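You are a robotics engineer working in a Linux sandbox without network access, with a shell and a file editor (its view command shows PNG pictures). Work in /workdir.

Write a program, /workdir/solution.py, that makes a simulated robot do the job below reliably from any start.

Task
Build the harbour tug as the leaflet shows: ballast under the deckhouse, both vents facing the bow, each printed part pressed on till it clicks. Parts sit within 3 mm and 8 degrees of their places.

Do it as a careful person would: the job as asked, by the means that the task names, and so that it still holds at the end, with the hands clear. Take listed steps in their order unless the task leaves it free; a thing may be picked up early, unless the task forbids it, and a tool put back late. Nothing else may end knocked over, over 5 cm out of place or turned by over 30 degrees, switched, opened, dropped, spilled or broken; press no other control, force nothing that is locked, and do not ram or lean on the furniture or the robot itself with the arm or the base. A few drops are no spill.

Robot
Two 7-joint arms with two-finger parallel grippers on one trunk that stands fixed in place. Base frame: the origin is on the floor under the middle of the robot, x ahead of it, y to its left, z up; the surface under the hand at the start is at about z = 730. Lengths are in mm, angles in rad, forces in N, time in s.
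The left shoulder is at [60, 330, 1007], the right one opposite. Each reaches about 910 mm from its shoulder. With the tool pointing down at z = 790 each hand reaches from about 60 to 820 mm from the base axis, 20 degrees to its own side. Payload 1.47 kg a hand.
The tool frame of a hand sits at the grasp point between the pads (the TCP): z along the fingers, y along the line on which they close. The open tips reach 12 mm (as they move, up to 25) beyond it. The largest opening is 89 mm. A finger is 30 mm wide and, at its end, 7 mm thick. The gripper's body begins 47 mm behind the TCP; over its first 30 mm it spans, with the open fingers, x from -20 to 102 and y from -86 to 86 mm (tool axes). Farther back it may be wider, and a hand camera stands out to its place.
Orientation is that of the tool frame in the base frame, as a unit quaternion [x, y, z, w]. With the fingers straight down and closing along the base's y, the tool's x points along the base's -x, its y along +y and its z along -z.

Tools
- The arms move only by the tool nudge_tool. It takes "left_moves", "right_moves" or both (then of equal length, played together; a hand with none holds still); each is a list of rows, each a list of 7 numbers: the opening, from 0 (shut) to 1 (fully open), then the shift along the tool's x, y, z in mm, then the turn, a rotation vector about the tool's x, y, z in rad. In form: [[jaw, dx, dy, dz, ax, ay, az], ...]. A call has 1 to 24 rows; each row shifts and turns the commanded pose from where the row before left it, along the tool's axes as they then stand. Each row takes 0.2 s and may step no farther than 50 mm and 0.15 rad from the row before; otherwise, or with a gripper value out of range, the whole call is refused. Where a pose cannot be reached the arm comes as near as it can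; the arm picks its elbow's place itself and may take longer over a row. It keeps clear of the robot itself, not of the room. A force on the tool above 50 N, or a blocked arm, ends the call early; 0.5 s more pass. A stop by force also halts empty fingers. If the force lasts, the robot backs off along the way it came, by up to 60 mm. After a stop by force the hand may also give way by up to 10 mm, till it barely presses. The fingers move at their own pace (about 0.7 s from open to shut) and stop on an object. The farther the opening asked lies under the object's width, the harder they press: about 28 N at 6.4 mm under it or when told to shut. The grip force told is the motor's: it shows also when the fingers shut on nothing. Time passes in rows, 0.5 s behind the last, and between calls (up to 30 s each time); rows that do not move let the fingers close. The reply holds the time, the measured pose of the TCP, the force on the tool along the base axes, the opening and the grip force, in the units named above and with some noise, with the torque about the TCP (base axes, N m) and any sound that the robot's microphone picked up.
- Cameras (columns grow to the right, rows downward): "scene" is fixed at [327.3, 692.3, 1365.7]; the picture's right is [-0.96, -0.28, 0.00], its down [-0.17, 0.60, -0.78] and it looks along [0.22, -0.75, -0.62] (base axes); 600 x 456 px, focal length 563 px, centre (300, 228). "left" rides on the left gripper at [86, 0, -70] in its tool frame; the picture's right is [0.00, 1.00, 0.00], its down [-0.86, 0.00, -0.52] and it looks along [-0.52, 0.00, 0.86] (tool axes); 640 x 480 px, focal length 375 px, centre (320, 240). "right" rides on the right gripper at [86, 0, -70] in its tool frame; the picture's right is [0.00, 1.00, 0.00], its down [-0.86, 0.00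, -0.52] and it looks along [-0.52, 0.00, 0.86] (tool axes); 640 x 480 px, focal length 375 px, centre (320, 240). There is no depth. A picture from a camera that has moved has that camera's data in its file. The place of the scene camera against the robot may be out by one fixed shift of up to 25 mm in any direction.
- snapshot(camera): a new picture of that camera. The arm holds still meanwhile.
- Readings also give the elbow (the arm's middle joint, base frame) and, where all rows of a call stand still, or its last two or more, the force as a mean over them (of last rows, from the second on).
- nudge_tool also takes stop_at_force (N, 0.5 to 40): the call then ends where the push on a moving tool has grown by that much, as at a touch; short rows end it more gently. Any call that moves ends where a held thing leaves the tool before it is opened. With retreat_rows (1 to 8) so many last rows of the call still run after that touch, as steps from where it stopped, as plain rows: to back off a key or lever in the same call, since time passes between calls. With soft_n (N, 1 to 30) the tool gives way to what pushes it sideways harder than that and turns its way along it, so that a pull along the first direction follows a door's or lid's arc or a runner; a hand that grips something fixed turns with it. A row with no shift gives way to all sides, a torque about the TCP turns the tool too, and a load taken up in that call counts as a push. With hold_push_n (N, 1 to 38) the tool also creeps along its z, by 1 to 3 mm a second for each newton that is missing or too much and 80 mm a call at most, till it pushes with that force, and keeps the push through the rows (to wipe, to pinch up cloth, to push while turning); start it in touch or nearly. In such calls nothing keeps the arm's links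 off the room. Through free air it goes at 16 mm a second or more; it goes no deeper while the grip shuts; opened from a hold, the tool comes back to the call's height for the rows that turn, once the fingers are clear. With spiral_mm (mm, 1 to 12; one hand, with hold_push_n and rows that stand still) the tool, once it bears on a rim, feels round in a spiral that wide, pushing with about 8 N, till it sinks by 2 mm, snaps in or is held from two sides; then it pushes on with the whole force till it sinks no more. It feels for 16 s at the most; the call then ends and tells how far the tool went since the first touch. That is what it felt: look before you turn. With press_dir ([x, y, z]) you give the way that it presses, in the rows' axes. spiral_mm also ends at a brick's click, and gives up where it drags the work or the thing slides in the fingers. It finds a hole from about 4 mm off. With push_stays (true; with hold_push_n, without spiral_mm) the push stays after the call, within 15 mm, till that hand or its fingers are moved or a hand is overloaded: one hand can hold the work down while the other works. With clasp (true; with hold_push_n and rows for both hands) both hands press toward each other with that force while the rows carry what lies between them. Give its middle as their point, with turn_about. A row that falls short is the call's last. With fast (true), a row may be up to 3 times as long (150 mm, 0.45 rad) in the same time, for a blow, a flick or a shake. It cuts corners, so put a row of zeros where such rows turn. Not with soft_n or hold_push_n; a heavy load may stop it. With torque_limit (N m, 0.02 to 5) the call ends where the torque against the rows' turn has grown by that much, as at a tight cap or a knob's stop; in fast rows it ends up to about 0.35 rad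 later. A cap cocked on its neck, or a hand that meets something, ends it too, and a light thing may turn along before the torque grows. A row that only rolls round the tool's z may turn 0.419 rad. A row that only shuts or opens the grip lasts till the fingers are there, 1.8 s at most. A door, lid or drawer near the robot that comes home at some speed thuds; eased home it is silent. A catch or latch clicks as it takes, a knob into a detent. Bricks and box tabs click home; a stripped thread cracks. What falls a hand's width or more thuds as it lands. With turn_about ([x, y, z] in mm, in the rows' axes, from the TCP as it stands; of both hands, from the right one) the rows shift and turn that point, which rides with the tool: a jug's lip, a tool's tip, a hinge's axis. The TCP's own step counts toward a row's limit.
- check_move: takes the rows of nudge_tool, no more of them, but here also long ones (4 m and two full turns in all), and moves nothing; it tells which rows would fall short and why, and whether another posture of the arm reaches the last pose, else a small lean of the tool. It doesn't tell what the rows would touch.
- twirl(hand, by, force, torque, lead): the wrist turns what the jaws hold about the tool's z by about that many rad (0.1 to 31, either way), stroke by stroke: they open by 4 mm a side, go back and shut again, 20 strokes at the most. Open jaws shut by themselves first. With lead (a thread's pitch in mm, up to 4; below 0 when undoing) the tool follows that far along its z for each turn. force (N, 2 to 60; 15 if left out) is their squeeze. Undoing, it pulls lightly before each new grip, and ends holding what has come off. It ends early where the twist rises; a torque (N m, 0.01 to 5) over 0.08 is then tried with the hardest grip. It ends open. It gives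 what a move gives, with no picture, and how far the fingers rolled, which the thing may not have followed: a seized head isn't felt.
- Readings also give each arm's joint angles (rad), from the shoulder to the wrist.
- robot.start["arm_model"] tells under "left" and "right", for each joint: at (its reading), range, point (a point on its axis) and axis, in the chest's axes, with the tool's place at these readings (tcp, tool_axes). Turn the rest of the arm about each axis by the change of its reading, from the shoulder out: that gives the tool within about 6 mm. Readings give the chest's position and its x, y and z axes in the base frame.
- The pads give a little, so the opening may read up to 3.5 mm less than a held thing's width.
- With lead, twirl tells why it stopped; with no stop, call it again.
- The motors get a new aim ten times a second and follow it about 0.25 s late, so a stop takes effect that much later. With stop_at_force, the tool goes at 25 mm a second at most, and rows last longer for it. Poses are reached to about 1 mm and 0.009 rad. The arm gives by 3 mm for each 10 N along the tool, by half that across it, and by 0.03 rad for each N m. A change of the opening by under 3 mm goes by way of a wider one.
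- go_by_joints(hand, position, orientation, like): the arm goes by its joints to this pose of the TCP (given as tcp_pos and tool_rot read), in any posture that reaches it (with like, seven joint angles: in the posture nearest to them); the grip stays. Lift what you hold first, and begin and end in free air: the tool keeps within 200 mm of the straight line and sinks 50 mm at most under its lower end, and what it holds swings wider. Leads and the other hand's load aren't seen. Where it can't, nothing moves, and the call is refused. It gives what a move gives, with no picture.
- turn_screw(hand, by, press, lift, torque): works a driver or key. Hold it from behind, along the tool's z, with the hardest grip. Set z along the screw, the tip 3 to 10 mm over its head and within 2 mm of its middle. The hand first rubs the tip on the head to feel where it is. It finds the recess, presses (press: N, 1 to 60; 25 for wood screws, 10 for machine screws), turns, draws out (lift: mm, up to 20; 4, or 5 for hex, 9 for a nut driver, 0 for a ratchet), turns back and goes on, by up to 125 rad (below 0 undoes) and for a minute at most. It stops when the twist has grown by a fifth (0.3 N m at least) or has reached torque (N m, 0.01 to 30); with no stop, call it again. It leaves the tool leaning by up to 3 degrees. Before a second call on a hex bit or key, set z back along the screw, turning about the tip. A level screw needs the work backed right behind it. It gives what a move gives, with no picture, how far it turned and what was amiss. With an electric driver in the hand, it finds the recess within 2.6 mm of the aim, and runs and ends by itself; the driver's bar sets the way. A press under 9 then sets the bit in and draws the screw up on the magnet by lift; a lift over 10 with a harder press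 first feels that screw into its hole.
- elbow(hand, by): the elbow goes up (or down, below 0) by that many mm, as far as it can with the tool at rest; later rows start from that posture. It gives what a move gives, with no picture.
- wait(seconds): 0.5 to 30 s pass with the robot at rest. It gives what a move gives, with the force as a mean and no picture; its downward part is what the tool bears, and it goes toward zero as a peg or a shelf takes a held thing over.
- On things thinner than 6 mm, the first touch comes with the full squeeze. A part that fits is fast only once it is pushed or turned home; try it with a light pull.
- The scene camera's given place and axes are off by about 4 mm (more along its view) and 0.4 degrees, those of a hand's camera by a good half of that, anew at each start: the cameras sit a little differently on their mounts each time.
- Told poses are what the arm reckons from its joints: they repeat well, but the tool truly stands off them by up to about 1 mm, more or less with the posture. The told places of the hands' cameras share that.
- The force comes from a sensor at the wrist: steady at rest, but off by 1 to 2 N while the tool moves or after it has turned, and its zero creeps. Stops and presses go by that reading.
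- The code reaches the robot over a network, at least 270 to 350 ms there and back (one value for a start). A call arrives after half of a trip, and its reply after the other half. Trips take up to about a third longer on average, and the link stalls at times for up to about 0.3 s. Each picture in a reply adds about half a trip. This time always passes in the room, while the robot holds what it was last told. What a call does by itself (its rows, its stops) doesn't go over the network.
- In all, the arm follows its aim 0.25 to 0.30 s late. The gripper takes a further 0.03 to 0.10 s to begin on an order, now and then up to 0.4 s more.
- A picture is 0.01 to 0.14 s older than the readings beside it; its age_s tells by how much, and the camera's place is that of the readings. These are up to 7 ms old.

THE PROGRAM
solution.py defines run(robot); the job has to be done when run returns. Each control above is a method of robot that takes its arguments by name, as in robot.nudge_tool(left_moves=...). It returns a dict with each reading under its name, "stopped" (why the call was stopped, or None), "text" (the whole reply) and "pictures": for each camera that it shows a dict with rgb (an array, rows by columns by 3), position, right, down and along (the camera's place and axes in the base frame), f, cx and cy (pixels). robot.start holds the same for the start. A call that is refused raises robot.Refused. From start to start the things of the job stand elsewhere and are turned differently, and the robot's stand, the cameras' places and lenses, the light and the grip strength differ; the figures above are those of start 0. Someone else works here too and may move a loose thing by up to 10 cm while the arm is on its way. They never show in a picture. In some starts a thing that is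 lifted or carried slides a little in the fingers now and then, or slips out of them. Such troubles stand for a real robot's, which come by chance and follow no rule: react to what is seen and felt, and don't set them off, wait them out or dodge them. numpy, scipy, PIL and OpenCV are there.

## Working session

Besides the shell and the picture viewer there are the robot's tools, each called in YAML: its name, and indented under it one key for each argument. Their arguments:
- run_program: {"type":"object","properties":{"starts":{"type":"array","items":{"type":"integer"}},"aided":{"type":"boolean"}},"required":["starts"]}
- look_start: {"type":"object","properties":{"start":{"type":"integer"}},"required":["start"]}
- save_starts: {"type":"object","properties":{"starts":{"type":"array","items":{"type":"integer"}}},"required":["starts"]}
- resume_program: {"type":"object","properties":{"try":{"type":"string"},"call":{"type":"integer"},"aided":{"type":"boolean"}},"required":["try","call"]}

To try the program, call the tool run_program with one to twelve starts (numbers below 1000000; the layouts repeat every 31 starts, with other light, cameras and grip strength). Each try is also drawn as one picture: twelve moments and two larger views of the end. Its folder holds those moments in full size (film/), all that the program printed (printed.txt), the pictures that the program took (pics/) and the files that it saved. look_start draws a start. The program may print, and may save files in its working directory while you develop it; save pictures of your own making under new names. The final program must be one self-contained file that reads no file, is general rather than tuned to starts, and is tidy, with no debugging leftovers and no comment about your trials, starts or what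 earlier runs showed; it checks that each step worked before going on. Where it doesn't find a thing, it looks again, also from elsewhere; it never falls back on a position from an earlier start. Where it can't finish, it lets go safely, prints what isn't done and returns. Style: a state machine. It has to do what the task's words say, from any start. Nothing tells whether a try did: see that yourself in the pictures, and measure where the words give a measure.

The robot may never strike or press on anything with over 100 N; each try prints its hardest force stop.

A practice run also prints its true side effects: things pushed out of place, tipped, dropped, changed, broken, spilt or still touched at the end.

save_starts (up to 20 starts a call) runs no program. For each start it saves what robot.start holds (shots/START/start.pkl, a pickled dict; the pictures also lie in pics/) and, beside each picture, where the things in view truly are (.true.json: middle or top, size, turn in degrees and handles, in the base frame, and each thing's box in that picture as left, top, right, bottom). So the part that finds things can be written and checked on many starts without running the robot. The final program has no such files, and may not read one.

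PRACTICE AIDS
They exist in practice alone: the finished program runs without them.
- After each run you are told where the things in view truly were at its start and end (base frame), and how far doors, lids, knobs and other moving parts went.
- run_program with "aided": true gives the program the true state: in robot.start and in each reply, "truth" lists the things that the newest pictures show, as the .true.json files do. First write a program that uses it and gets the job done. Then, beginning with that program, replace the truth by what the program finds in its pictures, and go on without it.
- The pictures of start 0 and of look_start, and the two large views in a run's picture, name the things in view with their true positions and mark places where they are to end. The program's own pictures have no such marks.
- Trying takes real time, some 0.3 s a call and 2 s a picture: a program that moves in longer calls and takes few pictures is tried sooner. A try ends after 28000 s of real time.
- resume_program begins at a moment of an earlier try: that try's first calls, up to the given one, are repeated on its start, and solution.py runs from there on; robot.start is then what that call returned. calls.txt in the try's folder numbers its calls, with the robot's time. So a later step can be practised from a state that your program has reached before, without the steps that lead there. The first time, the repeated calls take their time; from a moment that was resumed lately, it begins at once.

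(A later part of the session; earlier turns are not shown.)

```bash
cd /workdir; cat src/i_builder.py
```

```text
# ----------------------------------------------------------------------------
# The state machine
# ----------------------------------------------------------------------------

class State(enum.Enum):
    SURVEY = enum.auto()        # look over the bench and find everything
    CHOOSE = enum.auto()        # decide on the next move
    SEARCH = enum.auto()        # look for a thing that is not where it was
    APPROACH = enum.auto()      # go over the part and look at it
    GRASP = enum.auto()
    CARRY = enum.auto()
    SET_DOWN = enum.auto()      # put the part on the bench, to take it anew
    ALIGN = enum.auto()         # measure the held part against its place
    INSERT = enum.auto()
    CLICK = enum.auto()         # press a part home with the shut fingertips
    CHECK = enum.auto()         # see that the part sits in its place
    RESEAT = enum.auto()        # close a joint that was heard to let go
    INSPECT = enum.auto()       # see that the whole tug is there
    FINISH = enum.auto()        # let go, clear the hands and report
    END = enum.auto()


class Builder:
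    """One method for each state; each gives the state that follows."""

    SURVEY_ROWS = {"right": (-90, -340), "left": (430, 170)}
    HIGH, LOW = 70, 14          # the margins over the terrain of an empty hand and of a carried part
    MOST_TRIES = 20             # moves and searches for one step

    def __init__(self, robot):
        self.sounds = collections.Counter()
        self.arms = [Arm(robot, side, self.sounds) for side in self.SURVEY_ROWS]
        self.arm = self.arms[-1]        # the one that works; the other is parked
        self.bench = Bench([arm.kinematics.shoulder for arm in self.arms])
        self.planner = Planner(self.arms)
        self.part = self.move = self.held = None
        self.taken = None               # the tool in the held part's frame as the fingers closed
        self.tries = collections.Counter()
        self.presses = 0                # fingertip presses since the part was last in the hand
        self.regrasp = False            # whether the held part must be set down before it is mounted
        self.unheard = 0                # joints that stayed silent when they were pressed again
        self.inspected = False

    def run(self):
        state = State.SURVEY
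        while state is not State.END:
            state = getattr(self, state.name.lower())()

    # -- helpers ---------------------------------------------------------------

    @property
    def step(self):
        return next((step for step in STEPS if step not in self.bench.mounted), None)

    @property
    def open_joints(self):
        printed = sum(step.printed for step in self.bench.mounted)
        return printed - (self.sounds["snap"] - self.sounds["pop"]) - self.unheard

    @property
    def goal(self):
        """The tool pose at which the held part is where it should go."""
        return (self.bench.hull.pose if self.move.mounts else np.eye(4)) @ self.move.to @ self.move.grasp

    def use(self, arm):
        if arm is not self.arm:
            self.travel(self.arm.parking, self.HIGH, FULL_GAP)
            self.arm = arm

    def bulk(self, opening):
        """Points on the hand, at its present opening and at that one, and on what it holds."""
        if self.held:
            load = apply(inverse(self.move.grasp), skin(self.held.kind.solids, 8))
            return np.vstack([*gripper_points(self.move.width, 0), load])
        return np.vstack([points for gap in (self.arm.opening, opening) for points in gripper_points(gap, 0)])

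    def travel(self, goal, margin, opening=None):
        """Rise, take the opening, and go to the goal or as low over it as the margin allows."""
        arm = self.arm
        opening = arm.opening if opening is None else opening
        for again in (False, True):
            if again:
                arm.escape()
            path = route(self.bench.terrain(self.held), arm, goal, self.bulk(opening), margin)
            if path[0, 2, 3] > arm.tool[2, 3] + 2:
                arm.follow(path[0], step=30)
            if self.held and not self.holding():
                return False
            arm.opening = opening
            arrived = arm.cruise(path[1:])
            if arrived or self.held and not self.holding():
                return arrived
        return False

    def rise(self, margin):
        terrain = self.bench.terrain(self.held)
        lift = terrain.lift(self.arm.tool[None], self.bulk(self.arm.opening), BERTH)[0] + margin
        if lift > 2:
            self.arm.follow(shifted(self.arm.tool, UP * lift), step=30)

    def holding(self):
        """Track the held part; if it has left the fingers, note that it is lost."""
        self.held.pose = self.arm.tool @ inverse(self.move.grasp)
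        if self.arm.gap < self.move.width - 5:
            self.held.lost, self.held = True, None
        return self.held is not None

    def release(self, slack):
        if self.holding():
            self.held.put(self.held.pose)
            self.held = None
            self.arm.set_gap(self.move.width + slack)

    def look(self):
        picture = self.arm.develop(self.arm.shoot())
        if self.held:
            self.holding()
        return picture

    def views(self, place, far, count):
        """Pictures of a place from so many sides, by one arm."""
        tools = [down(yaw, (0, 0, 0), pitch) for yaw in np.arange(12) * np.pi / 6 for pitch in (0.1, 0.5)]
        tools = np.array([shifted(T, place - apply(T @ CAMERA_MOUNT, (0, 0, far))) for T in tools])
        pictures, arm, extra = [], self.arm if self.held else None, 1.5 * tools[:, 2, 2] ** 2
        for _ in range(count):
            best = self.planner.best_of(self.bench.terrain(self.held), tools, FULL_GAP, 0, arm, extra)
            if best:
                arm, tool = best[0], tools[best[1]]
                self.use(arm)
                self.travel(tool, self.HIGH, None if self.held else FULL_GAP)
                pictures.append(self.look())
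                extra = extra + 4 * np.maximum(tools[:, :3, 1] @ tool[:3, 1], 0)
        return pictures

    def refit_hold(self, picture):
        """Measure how the part lies in the fingers now; False if it is not seen there, or has swung round."""
        shape, taken, shut = self.held.kind.shape, self.arm.tool @ inverse(self.taken), self.arm.tool[:3, 1]
        level = unit(np.cross(shut, UP))
        axes = np.c_[level, shut, np.cross(level, shut)]
        found = fit(shape, taken, [picture], (0.3, 0.3, 1.5, 0.01, 0.015, 0.01), axes)
        slid = search(shape, [shifted(taken, -5 * axes[:, 2])], [picture], (0, 0, 6.4, 0, 0.45, 0), 0.8, axes)[0]
        slid = fit(shape, slid, [picture], (0.3, 0.3, 5, 0.01, 0.2, 0.01), axes, expected=taken)
        found = slid if slid.score > found.score + 0.05 else found
        if found.score > LIKELY:
            self.held.pose = found.pose
            self.move.grasp = inverse(found.pose) @ self.arm.tool
        return found.score > FAINT and angle(self.held.pose, taken) < 0.1

    def retry(self, tool):
        """Back to the choice, with that tool pose out of favour."""
        self.planner.shunned.append(tool)
        return State.CHOOSE

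    # -- finding ---------------------------------------------------------------

    def survey(self):
        pictures = []
        for arm in self.arms:
            self.use(arm)
            one, other = self.SURVEY_ROWS[arm.side]
            shots = []
            for x, y in ((480, one), (700, one), (700, other), (480, other)):
                self.travel(down(np.pi, (x, y, 1027), 0.5), self.HIGH)
                shots.append(arm.shoot())
            arm.calibrate(shots)
            pictures += map(arm.develop, shots)
        self.bench.foreign = foreign_ground(pictures)
        for part in self.bench.parts:
            found = self.bench.find(part, pictures, tries=10)
            if found.score > LIKELY:
                part.put(found.pose)
        return State.CHOOSE

    def search(self):
        part, bench = self.part, self.bench
        places = [np.array([x, y, TABLE]) for x in (400, 590, 780) for y in range(-400, 600, 190)]
        if part.pose is not None:
            if part.missed_at is None or part is bench.hull:
                part.missed_at = np.r_[part.middle[:2], min(part.middle[2], TABLE + 30)]
            places = [part.missed_at, *sorted(places, key=lambda place: np.linalg.norm(place - part.missed_at))]
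        best = Fit(None, LIKELY, 0)
        for place in places:
            first = place is part.missed_at
            pictures = self.views(place, 340, 1 + first)
            if first and pictures:
                bench.review(pictures[0], part, 150)
                if bench.hull.lost and part is not bench.hull:
                    return State.CHOOSE
            found = bench.find(part, pictures, 4, near=place, lying=True)
            if found.score > FAINT or first:
                spot = apply(found.pose, part.kind.marked.middle) if found.score > FAINT else place
                pictures = self.views(spot, 220 + part.kind.marked.radius, 3)
                best = max(best, bench.find(part, pictures, 3, near=spot, lying=True, askew=True))
            if best.score > FAIR:
                break
        if best.pose is not None:
            part.put(best.pose)
        return State.CHOOSE

    def choose(self):
        bench, step = self.bench, self.step
        self.tries[step] += 1
        if self.tries[step] > self.MOST_TRIES:
            return State.FINISH
        self.part = next((part for part in bench.parts if part.lost and self.tries[step, part] < 4), None)
        if self.part:
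            self.tries[step, self.part] += 1
            return State.SEARCH
        if bench.hull.lost:
            return State.FINISH
        if self.held:
            return State.CARRY if self.plan_onward(None if self.regrasp else step) else State.FINISH
        if self.open_joints > 0:
            return State.RESEAT
        if step is None:
            return State.FINISH if self.inspected else State.INSPECT
        moves = []
        parts = [part for part in bench.parts if part.kind is step.kind and not part.lost]
        for self.part in parts:
            aside, height, turn = bench.offset(self.part, step)
            if aside < 2.5 and height < step.peg and turn < 0.2 and self.presses < 2:
                return State.CLICK
            moves.append((self.planner.next_move(bench.terrain(self.part), self.part, bench.hull.pose, step), self.part))
        moves = [(move, part) for move, part in moves if move]
        if not moves:
            for part in parts:          # it may be other than it seemed
                part.lost = True
            return State.CHOOSE if parts else State.FINISH
        self.move, self.part = min(moves, key=lambda entry: entry[0].cost)
        return State.APPROACH

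    def plan_onward(self, step):
        move = self.planner.onward_move(self.bench.terrain(self.held), self.move, self.held, self.bench.hull.pose, step)
        self.move, self.part = move or self.move, self.held
        return move is not None

    # -- taking a part ---------------------------------------------------------

    def see_part(self, picture, between_fingers=False):
        """Refit the part; False if it is gone, or lies so that the planned grasp no longer serves."""
        part, before = self.part, self.part.pose
        if self.bench.refit(part, [picture], not between_fingers).score < (FAINT if between_fingers else LIKELY):
            found = self.bench.find(part, [picture], tries=3)
            part.lost = True
            if found.score > SURE:
                part.put(found.pose)
            return False
        tips, _ = gripper_points(self.move.width, PICK_SLACK)
        grasp = self.move.pick(part)[None]
        return angle(before, part.pose) < 0.3 and self.bench.terrain(part).lift(grasp, tips, 0)[0] < 0

    def approach(self):
        part, move, bench = self.part, self.move, self.bench
        self.use(move.arm)
        self.travel(move.pick(part), self.HIGH, move.width + PICK_SLACK)
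        picture = self.look()
        bench.review(picture, part, 110)
        if not self.see_part(picture):
            return State.CHOOSE
        grasp = move.pick(part)
        lift = bench.terrain().lift(grasp[None], gripper_points(move.width, PICK_SLACK)[0], 9)[0]
        if not self.arm.follow(shifted(grasp, UP * (lift + 8)), step=30):
            return self.retry(grasp)
        return State.GRASP if self.see_part(self.look()) else State.CHOOSE

    def grasp(self):
        part, move, arm = self.part, self.move, self.arm
        grasp = move.pick(part)
        arm.follow(shifted(grasp, UP * (arm.tool - grasp)[2, 3]))
        arm.follow(grasp, step=8, stop_at_force=5)
        if not self.see_part(self.look(), between_fingers=True):
            return State.CHOOSE
        grasp = move.pick(part)
        if np.linalg.norm((grasp - arm.tool)[:2, 3]) > PICK_SLACK / 2:
            return State.CHOOSE
        if distance(grasp, arm.tool) > 1.2:
            arm.follow(grasp, step=3, stop_at_force=6)
        if distance(grasp, arm.tool) > 2.5:
            return self.retry(grasp)
        arm.set_gap(0)
        if abs(arm.gap - move.width) > 3:
            arm.set_gap(move.width + PICK_SLACK)
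            return self.retry(grasp)
        miss = inverse(grasp) @ arm.tool        # the pads take out all of it but for a shift and a turn along them
        self.taken = move.grasp = move.grasp @ pose(miss[:3, 3] * (1, 0, 1), turn_of(miss) * (0, 1, 0))
        self.held, self.presses, self.regrasp, part.missed_at = part, 0, not move.mounts, None
        return State.CARRY

    def carry(self):
        arrived = self.travel(self.goal, self.LOW + 10 * self.move.mounts)
        if not (self.held and self.holding()):
            return State.CHOOSE
        if not arrived:
            return self.retry(self.goal)
        return State.ALIGN if self.move.mounts else State.SET_DOWN

    def set_down(self):
        part, picture = self.held, self.look()
        if self.held:
            self.refit_hold(picture)
            self.arm.follow(shifted(self.goal, UP * 6), step=15)
            self.arm.press(self.goal[2, 3] - MOST_FALL - 6, force=2, stride=1.5)
            self.release(PICK_SLACK)
            part.put(part.pose, fall=MOST_FALL + 3)
        return State.CHOOSE

    # -- mounting it -----------------------------------------------------------

    def align(self):
        for reach, height in ((9, self.step.peg + 13), (0, self.step.peg + 6)):
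            picture = self.look()
            if not self.held:
                return State.CHOOSE
            self.regrasp = not self.refit_hold(picture)
            self.bench.hull.lost = not self.bench.refit_hull(picture, reach)
            tips, _ = gripper_points(self.move.width, 0)
            self.regrasp |= self.bench.terrain(self.held).lift(self.goal[None], tips, 0)[0] > 1
            if self.regrasp or self.bench.hull.lost:
                return State.CHOOSE
            over = shifted(self.goal, UP * (self.arm.tool - self.goal)[2, 3])
            if distance(over, self.arm.tool) > 2 or angle(over, self.arm.tool) > 0.05:
                self.arm.follow(over)
            if not self.arm.follow(shifted(self.goal, UP * height), step=15):
                self.holding()
                return self.retry(self.goal)
        return State.INSERT

    def insert(self):
        arm, step, goal = self.arm, self.step, self.goal
        clicks = self.sounds["snap"]
        arm.follow(shifted(between(arm.tool, goal, 0.6), UP * (step.peg + 2 - 0.4 * (arm.tool - goal)[2, 3])))
        arm.press(goal[2, 3] + 2.2, force=6, stride=1.4)
        if self.holding() and (arm.tool - goal)[2, 3] > 3.8 and self.sounds["snap"] == clicks:
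            arm.nudge([np.zeros(6)] * 2, hold_push_n=8, spiral_mm=4, press_dir=(-arm.tool[2, :3]).tolist())
        if not (self.held and self.holding()):
            return State.CHOOSE
        if self.sounds["snap"] == clicks:
            if (arm.tool - goal)[2, 3] > 3.8:
                self.regrasp = True
                return self.retry(goal)
            if not step.stacked:
                arm.press(goal[2, 3] - 4, force=10 if step.printed else 4, stride=1.0)
        self.release(RELEASE_SLACK)
        return State.CLICK if step.printed and self.sounds["snap"] == clicks else State.CHECK

    def click(self):
        self.presses += 1
        self.tap(self.step, force=7)
        return State.CHECK

    def check(self):
        part, step, bench = self.part, self.step, self.bench
        self.rise(30)
        picture = self.look()
        part.pose = bench.seat(step)
        bench.hull.lost = not bench.refit_hull(picture, 3)
        part.pose = bench.seat(step)
        found = bench.refit(part, [picture], any_turn=True)
        aside, height, turn = bench.offset(part, step)
        seen = found.score > LIKELY and aside < 3 and height < 2.5 and turn < 0.12 and not bench.hull.lost
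        heard = step.printed and self.open_joints < 0 and turn < 0.5
        if not (seen or heard):
            part.lost = True
            return State.CHOOSE
        bench.parts.remove(part)
        bench.mounted.append(step)
        self.presses = 0
        return State.CHOOSE

    def reseat(self):
        last = self.bench.mounted[-1]
        deckhouse, *others = [step for step in STEPS if step.printed and step in self.bench.mounted]
        others.sort(key=lambda step: distance(step.place, last.place))
        for force, step in itertools.product((2.5, 6), [deckhouse] * last.stacked + others + [deckhouse]):
            if self.open_joints > 0:
                if step is deckhouse:
                    self.bear_down(step)
                else:
                    self.tap(step, force)
        self.unheard += self.open_joints
        return State.CHOOSE

    def tap(self, step, force):
        """Press on the top of a step's part with the shut fingertips, at its middle if that is free."""
        bench, seat = self.bench, self.bench.seat(step)
        ways = list(itertools.product(np.arange(24) * np.pi / 12, np.linspace(-0.6, 0.6, 7), (0, -25, 25)))
        tools = np.array([down(yaw, seat[:3, 3], pitch) @ pose((aside, 0, -fingertip(0))) for yaw, pitch, aside in ways])
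        tools[:, 2, 3] += Terrain([(step.kind.shape, seat)], bench.foreign).lift(tools, gripper_points(0, 0)[0], 2)
        poor = np.abs(ways)[:, 2] / 5 + 2 * np.abs(tools[:, :3, 0] @ seat[:3, 0]) * (not step.stacked)
        extra = [poor + 3 * (arm is not self.arm) + [0.3 * angle(T, arm.tool) for T in tools] for arm in self.arms]
        best = self.planner.best_of(bench.terrain(self.part, step), pose(UP) @ tools, 0, 0, extra=extra)
        if best:
            touch = tools[best[1]]
            self.use(best[0])
            self.travel(touch, 12, opening=0)
            self.arm.set_gap(0)
            if self.arm.follow(shifted(touch, UP * 5), step=10):
                self.arm.press(touch[2, 3] - 5, force, stride=0.7)

    def bear_down(self, step):
        """Take a mounted part by its sides and press it down, as its top is not free."""
        kind, bench = step.kind, self.bench
        grasps, widths, poor, _ = grasps_on(kind)
        (costs,), (turns,) = self.planner.grasp_costs(bench.terrain(step), kind, [bench.seat(step)], PICK_SLACK)
        side, best = np.unravel_index((costs + poor).argmin(), costs.shape)
        if np.isinf(costs[side, best]):
            return
        grasp = kind.turns[turns[side, best]] @ grasps[best]
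        self.use(self.arms[side])
        self.travel(bench.seat(step) @ grasp, 20, widths[best] + PICK_SLACK)
        if bench.refit_hull(self.look(), 3):
            goal = bench.seat(step) @ grasp
            self.arm.follow(shifted(goal, UP * (self.arm.tool - goal)[2, 3]))
            if self.arm.follow(goal, step=8, stop_at_force=5):
                joints = self.open_joints
                self.arm.set_gap(widths[best] - 4)
                if self.open_joints >= joints:
                    self.arm.press(goal[2, 3] - 4, force=8, stride=0.8)
                self.arm.set_gap(widths[best] + PICK_SLACK)

    # -- ending ----------------------------------------------------------------

    def inspect(self):
        bench = self.bench
        self.inspected = True
        pictures = self.views(apply(bench.hull.pose, UP * DECK), 340, 2)
        for step in [step for step in bench.mounted if step.printed]:
            found = judge(step.kind.shape, bench.seat(step), pictures, bench.things(step))
            if found.score < FAINT and found.seen > 20:
                bench.mounted.remove(step)
                bench.parts.append(Part(step.kind, bench.seat(step)))
        return State.CHOOSE

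    def finish(self):
        if self.held and self.plan_onward(None):
            self.travel(self.goal, self.LOW)
        if self.held:
            self.arm.follow(pose((*self.arm.tool[:2, 3], TABLE), self.arm.tool[:3, :3]), step=8, stop_at_force=4)
            self.release(PICK_SLACK)
        self.travel(self.arm.parking, self.HIGH, FULL_GAP)
        undone = [step.kind.name for step in STEPS if step not in self.bench.mounted]
        if undone:
            print("Not mounted:", ", ".join(undone))
        if self.unheard + self.open_joints > 0:
            print("Joints not heard to click:", self.unheard + self.open_joints)
        elif not undone:
            print("The tug is built.")
        return State.END


def run(robot):
    Builder(robot).run()
```

```bash
cd /workdir; cat src/a_geometry.py src/b_models.py
```

```text
import collections
import contextlib
import enum
import functools
import itertools
import re
from dataclasses import dataclass

import cv2
import numpy as np
from scipy.spatial import ConvexHull
from scipy.spatial.transform import Rotation

# ----------------------------------------------------------------------------
# Poses (4 x 4 matrices; mm and rad)
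# ----------------------------------------------------------------------------

UP = np.array([0.0, 0.0, 1.0])


def pose(at=(0, 0, 0), turn=(0, 0, 0)):
    """A pose from a place and a rotation vector or matrix."""
    turn = np.asarray(turn, float)
    T = np.eye(4)
    T[:3, :3] = turn if turn.ndim == 2 else cv2.Rodrigues(turn)[0]
    T[:3, 3] = at
    return T


def inverse(T):
    return pose(-T[:3, :3].T @ T[:3, 3], T[:3, :3].T)


def apply(T, points):
    return np.asarray(points, float) @ T[:3, :3].T + T[:3, 3]


def shifted(T, by):
    return pose(T[:3, 3] + by, T[:3, :3])


def spun(T, about, turn):
    """T, turned round a point by a rotation vector in the base frame."""
    return pose(about, turn) @ shifted(T, -np.asarray(about))


def turn_of(R):
    return Rotation.from_matrix(R[:3, :3]).as_rotvec()


def distance(A, B):
    return float(np.linalg.norm(A[:3, 3] - B[:3, 3]))


def angle(A, B):
    return float(np.arccos(np.clip((np.trace(A[:3, :3].T @ B[:3, :3]) - 1) / 2, -1, 1)))


def unit(v):
    return v / np.maximum(np.linalg.norm(v, axis=-1, keepdims=True), 1e-9)


# ----------------------------------------------------------------------------
# Shapes: unions of convex solids
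# ----------------------------------------------------------------------------

class Solid:
    """A convex solid of one paint, lofted through rings of equally many corners."""

    def __init__(self, paint, rings, traced=True):
        rings = np.array(rings, float)
        count, k = rings.shape[:2]
        self.paint, self.rings, self.traced = paint, rings, traced
        self.corners = rings.reshape(-1, 3)
        ahead = np.roll(rings, -1, axis=1)
        sides = np.cross(ahead[1:] - rings[:-1], rings[1:] - ahead[:-1]).reshape(-1, 3)
        caps = [np.cross(rings[i], ahead[i]).sum(0) for i in (0, -1)]
        normals = unit(np.vstack([sides, caps]))
        anchors = np.vstack([rings[:-1].reshape(-1, 3), rings[[0, -1], 0]])
        outward = np.sum(normals * (anchors - self.corners.mean(0)), 1)
        self.normals = normals * np.sign(outward)[:, None]
        self.offsets = np.sum(self.normals * anchors, 1)
        edges = []
        for i, j in itertools.product(range(count if traced else 0), range(k)):
            here, last = i * k + j, i == count - 1
            edges.append((here, i * k + (j + 1) % k,
                          here - k if i else len(sides), len(sides) + 1 if last else here))
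            if not last:
                edges.append((here, here + k, here, i * k + (j - 1) % k))
        self.edges = np.array(edges, int).reshape(-1, 4)

    def moved(self, T):
        return Solid(self.paint, apply(T, self.rings), self.traced)


def block(paint, size, z, at=(0, 0), chamfer=0.0, traced=True):
    """A box between the heights z, with its top edges chamfered."""
    def ring(inset, height):
        return [(at[0] + sx * (size[0] / 2 - inset), at[1] + sy * (size[1] / 2 - inset), height)
                for sx, sy in ((1, 1), (-1, 1), (-1, -1), (1, -1))]
    rings = [ring(0, z[0]), ring(0, z[1] - chamfer)]
    if chamfer:
        rings.append(ring(chamfer, z[1]))
    return Solid(paint, rings, traced)


def turned(paint, profile, axis=2, at=(0, 0, 0), sides=16, traced=True):
    """A body of revolution; the profile lists (place along the axis, radius)."""
    turns = 2 * np.pi * (np.arange(sides) + 0.5) / sides
    swell = 3 / (1 + 2 * np.cos(np.pi / sides))
    rings = [np.c_[np.full(sides, h), swell * r * np.cos(turns), swell * r * np.sin(turns)]
             for h, r in profile]
    return Solid(paint, np.roll(rings, axis, axis=2) + at, traced)


def skin(solids, spacing):
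    """Points spread over the solids' surfaces."""
    points = []
    for solid in solids:
        spans = [np.linspace(low, high, int((high - low) / spacing) + 2)
                 for low, high in zip(solid.corners.min(0), solid.corners.max(0))]
        grid = np.stack(np.meshgrid(*spans), -1).reshape(-1, 3)
        height = (grid @ solid.normals.T - solid.offsets).max(1)
        points += [solid.corners, grid[(height < 0.01) & (height > -spacing / 3)]]
    return np.vstack(points)


class Shape:
    """Solids gathered into arrays, for casting rays and tracing outlines."""

    def __init__(self, solids):
        self.solids = solids
        self.corners = np.vstack([s.corners for s in solids])
        self.normals = np.vstack([s.normals for s in solids])
        self.offsets = np.concatenate([s.offsets for s in solids])
        self.paints = np.array([PAINT_NAMES.index(s.paint) for s in solids])
        corner0 = np.cumsum([0] + [len(s.corners) for s in solids])
        self.first_face = np.cumsum([0] + [len(s.normals) for s in solids])[:-1]
        self.edges = np.vstack([s.edges + (c, c, f, f)
                                for s, c, f in zip(solids, corner0, self.first_face)])
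        self.creased = np.sum(self.normals[self.edges[:, 2]] * self.normals[self.edges[:, 3]], 1) < 0.8
        self.low, self.high = self.corners.min(0), self.corners.max(0)
        self.middle = (self.low + self.high) / 2
        self.radius = np.linalg.norm(self.corners - self.middle, axis=1).max()

    def cast(self, eye, rays):
        """Range and paint of what unit rays from the eye hit first (inf and -1 for a miss)."""
        reach = np.full(len(rays), np.inf)
        paint = np.full(len(rays), -1)
        to_middle = self.middle - eye
        near = np.flatnonzero(to_middle @ to_middle - (rays @ to_middle) ** 2 < self.radius ** 2)
        if len(near):
            rate = (rays[near] @ self.normals.T).astype(np.float32)
            rate[np.abs(rate) < 1e-7] = 1e-7
            at = (self.offsets - self.normals @ eye).astype(np.float32) / rate
            enter = np.maximum.reduceat(np.where(rate < 0, at, -np.inf), self.first_face, axis=1)
            leave = np.minimum.reduceat(np.where(rate > 0, at, np.inf), self.first_face, axis=1)
            enter[(enter > leave) | (enter < 0)] = np.inf
            reach[near] = enter.min(1)
            paint[near] = np.where(np.isfinite(reach[near]), self.paints[enter.argmin(1)], -1)
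        return reach, paint

    def outline(self, eye, spacing):
        """Edges and fractions along them: even samples of the contours and creases facing the eye."""
        facing = self.normals @ eye > self.offsets
        one, other = facing[self.edges[:, 2]], facing[self.edges[:, 3]]
        edges = self.edges[(one != other) | (one & self.creased)]
        lengths = np.linalg.norm(self.corners[edges[:, 1]] - self.corners[edges[:, 0]], axis=1)
        counts = np.maximum(np.round(lengths / spacing), 1).astype(int)
        which = np.repeat(np.arange(len(edges)), counts)
        within = np.arange(len(which)) - (np.cumsum(counts) - counts)[which]
        return edges[which], (within + 0.5) / counts[which]


# ----------------------------------------------------------------------------
# The kit. A part's frame is at the middle of its foot, with x toward the bow
# once it is mounted.
# ----------------------------------------------------------------------------

PAINTS = {
    "white": (0.9, 0.9, 0.89), "peg": (0.69, 0.72, 0.78), "grey": (0.43, 0.45, 0.49),
    "black": (0.18, 0.19, 0.2), "glass": (0.22, 0.26, 0.3), "hand": (0.15, 0.15, 0.15),
    "yellow": (0.65, 0.51, 0.19), "orange": (0.81, 0.4, 0.23), "red": (0.72, 0.3, 0.28),
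    "green": (0.19, 0.31, 0.25), "sage": (0.45, 0.52, 0.51), "blue": (0.19, 0.26, 0.39),
    "rope": (0.66, 0.6, 0.47), "deck": (0.53, 0.47, 0.39), "wood": (0.43, 0.34, 0.25),
    "hollow": (0.55, 0.55, 0.54), "print": (0.9, 0.9, 0.9), "ground": (0.75, 0.75, 0.75),
}
PAINT_NAMES = list(PAINTS)
SIDES = (1, -1)
X, Y = 0, 1
ROUND = 16
TABLE = 730.0
DECK = 42.5


@dataclass
class Grip:
    """Two opposite faces that the pads may close on."""
    axis: int
    width: float
    across: float           # half the faces' level extent
    heights: tuple
    middle: float = 0.0
    floor: float = -np.inf  # the part is wider below this height
    rough: bool = False     # good enough to stand the part up, but not to mount it


@dataclass(eq=False)
class Kind:
    name: str
    solids: list
    marks: tuple            # the paints that give it away
    folds: int              # in how many ways it may be turned about z and look the same
    grips: tuple = ()

    def __post_init__(self):
        self.shape = Shape(self.solids)
        self.marked = Shape([solid for solid in self.solids if solid.paint in self.marks])
        self.white = "peg" in self.marks        # it may lie so that only its plain walls show
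        self.turns = np.array([pose(turn=UP * 2 * np.pi * k / self.folds) for k in range(self.folds)])

    def stances(self):
        """The directions in its frame that may point up when it lies still on the table."""
        volumes = [ConvexHull(solid.corners).volume for solid in self.solids]
        centre = np.average([solid.corners.mean(0) for solid in self.solids], 0, volumes)
        faces = ConvexHull(self.shape.corners).equations
        normals, depths = faces[:, :3], -faces @ np.r_[centre, 1]
        cosines = normals @ normals.T
        inside = (depths - depths[:, None] * cosines) / np.sqrt(np.maximum(1 - cosines ** 2, 1e-9))
        room = np.where(np.abs(cosines) > 0.997, np.inf, inside).min(1)
        ups = [UP]
        for face in np.argsort(-room):
            if room[face] > 0.3 and (self.turns[:, :3, :3] @ -normals[face] @ np.transpose(ups)).max() < 0.98:
                ups.append(-normals[face])
        return np.array(ups)

    def nearest(self, T, like):
        """Of the poses that look the same as T, the one nearest to like."""
        M = like[:3, :3].T @ T[:3, :3]
        spin = np.arctan2(M[1, 0] - M[0, 1], M[0, 0] + M[1, 1])
        if self.folds < ROUND:
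            spin = np.round(spin * self.folds / (2 * np.pi)) * 2 * np.pi / self.folds
        return T @ pose(turn=-UP * spin)


def hull_solids(outlined):
    """The hull on its stand. Its pegs are known exactly, its outline only roughly."""
    half = [(-147.5, 18.9, 48), (-141.5, 29.7, 48), (-131.5, 38, 48), (-119.5, 43.6, 48), (-101.5, 46.3, 48),
            (58.5, 46.4, 48), (78.5, 43.7, 49), (98.5, 36.6, 50.5), (118.5, 25.2, 52), (133.5, 14, 54.5)]
    rail = np.array([(-150, 0, 48), *half, (146, 0, 55), *[(x, -y, z) for x, y, z in half[::-1]]])
    outer = rail[:, :2]
    inward = unit(np.roll(outer, -1, 0) - outer)[:, ::-1] * (1, -1)
    mitre = inward + np.roll(inward, 1, 0)
    inner = outer + 3.6 * mitre / np.sum(mitre * inward, 1)[:, None]

    def slab(paint, ring, z):
        return Solid(paint, [np.c_[ring, np.full(len(ring), h)] for h in z], traced=False)

    def post(k):
        return [(*outer[k], DECK - 5), rail[k], (*inner[k], rail[k, 2]), (*inner[k], DECK - 5)]

    return [block("wood", (323, 119.5), (0, 17.5), traced=outlined),
            slab("black", outer, (17, DECK - 0.1)), slab("deck", inner, (DECK - 0.1, DECK)),
            *[Solid("black", [post(k - 1), post(k)], outlined) for k in range(len(rail))],
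            *[block("peg", size, (DECK, DECK + 5), (x, 0), 1) for x, size in (
                (-126.5, (8, 20)), (-95.6, (7, 24)), (-61.7, (14, 26)), (101.7, (10, 16)))],
            *[block("peg", (83.8, 7.1), (DECK, DECK + 7), (20, s * 16.05), 1) for s in SIDES],
            *[block("peg", (16.5, 25), (DECK, DECK + 7), (20 + s * 33.65, 0), 1) for s in SIDES]]


HULL = Kind("hull", hull_solids(outlined=True), ("deck", "wood"), 1)
LEAFLET = Kind("leaflet", [solid.moved(pose((-25, 0, 0), (0, 0.53, 0))) for solid in (
    block("wood", (0.2, 144), (25.5, 76.5), (-0.1, 0)),
    *[block("print", (6, 420), (z, z + 12), (3, 122), traced=False) for z in range(0, 300, 12)])], ("wood",), 1)
BALLAST = Kind("ballast", [block("yellow", (49.7, 23.8), (0.6, 17.6))], ("yellow",), 2,
               (Grip(Y, 24, 24, (1, 17)), Grip(X, 50, 11, (1, 17))))
DECKHOUSE = Kind("deckhouse", [
    block("white", (109.8, 51.9), (0.4, 25.9)), block("sage", (107.7, 49.8), (25.9, 26)),
    block("hollow", (85, 40), (0.3, 0.4)),
    block("peg", (24, 28), (26, 32), (32, 0), 1),
    *[block("peg", (5.7, 5.7), (26, 33.9), (-9, s * 16), 1) for s in SIDES],
    *[turned("peg", [(26, 4), (32.9, 4), (33.9, 3)], at=(-41, s * 14, 0)) for s in SIDES]], ("sage", "peg"), 1,
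    (Grip(Y, 52, 54, (1, 25)), Grip(X, 24, 13, (26, 31.5), middle=32, floor=26)))
WINCH = Kind("winch", [
    block("green", (23.6, 37.4), (0.4, 9.6)), turned("rope", [(-12, 6.8), (12, 6.8)], Y, (0, 0, 19)),
    *[turned("green", [(s * 12, 9.9), (s * 15, 9.9)], Y, (0, 0, 19)) for s in SIDES]], ("green",), 2,
    (Grip(Y, 30, 7, (12, 26), floor=9.6), Grip(Y, 37.6, 11, (1, 9)), Grip(X, 23.8, 18, (1, 9))))
RAFT = Kind("raft", [
    block("grey", (15.2, 29.4), (0, 9.2)),
    turned("orange", [(-19, 4.8), (-16.4, 7.9), (16.4, 7.9), (19, 4.8)], Y, (0, 0, 15.7)),
    *[turned("white", [(s * 7.85, 8.1), (s * 10.15, 8.1)], Y, (0, 0, 15.7)) for s in SIDES]], ("orange",), 2,
    (Grip(X, 16, 14, (1, 17)), Grip(Y, 38, 3, (12.7, 18.7))))
BOLLARD = Kind("bollard", [
    block("black", (13.7, 33.4), (0.2, 9.3)), block("black", (4.5, 31.6), (15.2, 19.2)),
    *[turned("black", [(9.3, 3.9), (23.6, 3.9)], at=(0, s * 10, 0)) for s in SIDES],
    *[turned("black", [(23.6, 5.1), (25.5, 5.1)], at=(0, s * 10, 0)) for s in SIDES]], ("black",), 2,
    (Grip(Y, 34, 6.5, (1, 9)), Grip(X, 14, 16, (1, 9)), Grip(Y, 33, 2, (15.5, 19), rough=True)))
WINDLASS = Kind("windlass", [
    block("blue", (17.7, 25.6), (0.5, 9.5)), turned("grey", [(-7, 4.35), (7, 4.35)], Y, (0, 0, 16)),
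    *[turned("blue", [(s * 7, 6.9), (s * 10, 6.9)], Y, (0, 0, 16)) for s in SIDES]], ("blue",), 2,
    (Grip(Y, 20, 5, (11, 21), floor=9.5), Grip(Y, 26, 8, (1, 9)), Grip(X, 18, 12, (1, 9))))
FUNNEL = Kind("funnel", [
    turned("yellow", [(0.8, 8.35), (31.7, 8.35)]), turned("red", [(23.6, 8.45), (27.6, 8.45)]),
    turned("black", [(31.7, 8.6), (39.8, 8.6)])], ("yellow",), ROUND, (Grip(Y, 17, 0, (1, 39)),))
VENT = Kind("vent", [
    block("orange", (12.5, 12.5), (0.3, 11.5)), turned("orange", [(11.5, 4.45), (21, 4.45)]),
    turned("orange", [(-4.2, 5), (0.5, 6.15), (6.45, 6.4)], X, (0, 0, 22)),
    turned("black", [(6.45, 5.2), (6.55, 5.2)], X, (0, 0, 22))], ("orange",), 1,
    (Grip(Y, 13, 6, (1, 11)), Grip(X, 13, 6, (1, 11)),
     Grip(Y, 13, 5, (20, 24), rough=True), Grip(X, 12, 4, (18, 26), middle=0.6, rough=True)))
WHEELHOUSE = Kind("wheelhouse", [
    block("white", (35.7, 39.7), (0.7, 23.8)), block("peg", (21.8, 25.8), (23.8, 29), chamfer=1),
    block("hollow", (25, 29), (0.6, 0.7)),
    *[block("glass", (8, 39.9), (11.5, 20.6), (k * 11, 0)) for k in (-1, 0, 1)],
    *[block("glass", (35.9, 9), (11.5, 20.6), (0, k * 12)) for k in (-1, 0, 1)]], ("peg", "glass"), 2,
    (Grip(Y, 40, 17, (1, 23)), Grip(X, 36, 19, (1, 23))))
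ROOF = Kind("roof", [
    block("red", (41.3, 45.2), (0.6, 9.2)), turned("peg", [(9.2, 3), (16.8, 3), (17.8, 2)])], ("red",), 2,
    (Grip(Y, 46, 20, (1, 9)), Grip(X, 42, 22, (1, 9))))
MAST = Kind("mast", [
    turned("white", [(0.2, 7.5), (16, 7.5), (17.6, 1.8)]), turned("white", [(17.6, 1.8), (54, 1.8)]),
    *[turned("yellow", [(z, 3.9), (z + 5.2, 2.7)]) for z in (29.2, 38.2, 47.1)]], ("yellow",), ROUND,
    (Grip(Y, 15, 0, (1, 16)),))


@dataclass(eq=False)
class Step:
    kind: Kind
    at: tuple               # in the hull's frame, from the deck up
    peg: float              # how far the part slides onto its peg or into its well

    def __post_init__(self):
        self.place = pose(np.add(self.at, UP * DECK))
        self.solids = [solid.moved(self.place) for solid in self.kind.solids]
        self.printed = self.kind is not BALLAST
        self.stacked = self.at[2] > 0


STEPS = [Step(BALLAST, (20, 0, 0), 7), Step(DECKHOUSE, (20, 0, 0), 7), Step(WINCH, (-61.7, 0, 0), 5),
         Step(RAFT, (-126.5, 0, 0), 5), Step(BOLLARD, (-95.6, 0, 0), 5), Step(WINDLASS, (101.7, 0, 0), 5),
         *[Step(FUNNEL, (-21, s * 14, 26), 8) for s in SIDES], *[Step(VENT, (11, s * 16, 26), 8) for s in SIDES],
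         Step(WHEELHOUSE, (52, 0, 26), 6), Step(ROOF, (52, 0, 50), 5), Step(MAST, (52, 0, 59), 9)]


# ----------------------------------------------------------------------------
# The gripper, in the tool's frame
# ----------------------------------------------------------------------------

FULL_GAP = 88.8
PALM = [block("hand", (40, 104), (-77, -47)), block("hand", (70, 104), (-153, -77)),
        block("hand", (36, 40), (-100, -62), (90, 0)), block("hand", (70, 20), (-135, -85), (55, 0)),
        block("hand", (27, 38), (-122, -80), (-43, 0))]
WRIST = [turned("hand", [(-330, 62), (-153, 62)], sides=12)]
CAMERA_MOUNT = pose((85.7, 0, -70.5), Rotation.from_matrix(
    [[0, -0.8557, -0.5174], [1, 0, 0], [0, -0.5174, 0.8557]]).as_matrix())


def fingertip(gap):
    """How far the fingertips reach beyond the TCP."""
    return np.sqrt(55 ** 2 - (gap / 2 - 8.94) ** 2) - 30.04


def finger_solids(gap):
    tip, g = fingertip(gap), gap / 2

    def plate(y, half, z, corner):
        ring = [(half, z[0]), (half, z[1] - corner), (half - 0.3 * corner, z[1] - 0.3 * corner), (half - corner, z[1])]
        ring += [(-x, h) for x, h in ring[::-1]]
        return Solid("hand", [[(x, side, h) for x, h in ring] for side in y])

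    return [solid for s in SIDES for solid in (
        plate((s * g, s * (g + 1.5)), 14.6, (tip - 38, tip - 1.25), 2.5),
        plate((s * (g + 1.5), s * (g + 6.85)), 15.9, (tip - 36, tip - 0.8), 2.5),
        plate((s * (g + 1.5), s * (g + 13.8)), 7.9, (tip - 46, tip - 9.8), 2.8),
        block("hand", (33, 18), (tip - 80, tip - 38), (0, s * (g + 10.5)), traced=False),
        block("hand", (30, 30), (tip - 80, tip - 45), (0, s * (g + 27)), traced=False))]


@functools.cache
def gripper_points(width, slack):
    """Points on the fingertips, and on the rest of the hand, as it opens by slack from that width."""
    solids = finger_solids(width) + finger_solids(min(width + slack, FULL_GAP))
    return (skin([s for s in solids if s.traced], 6),
            np.vstack([skin([s for s in solids if not s.traced] + PALM, 12), skin(WRIST, 25)]))
```

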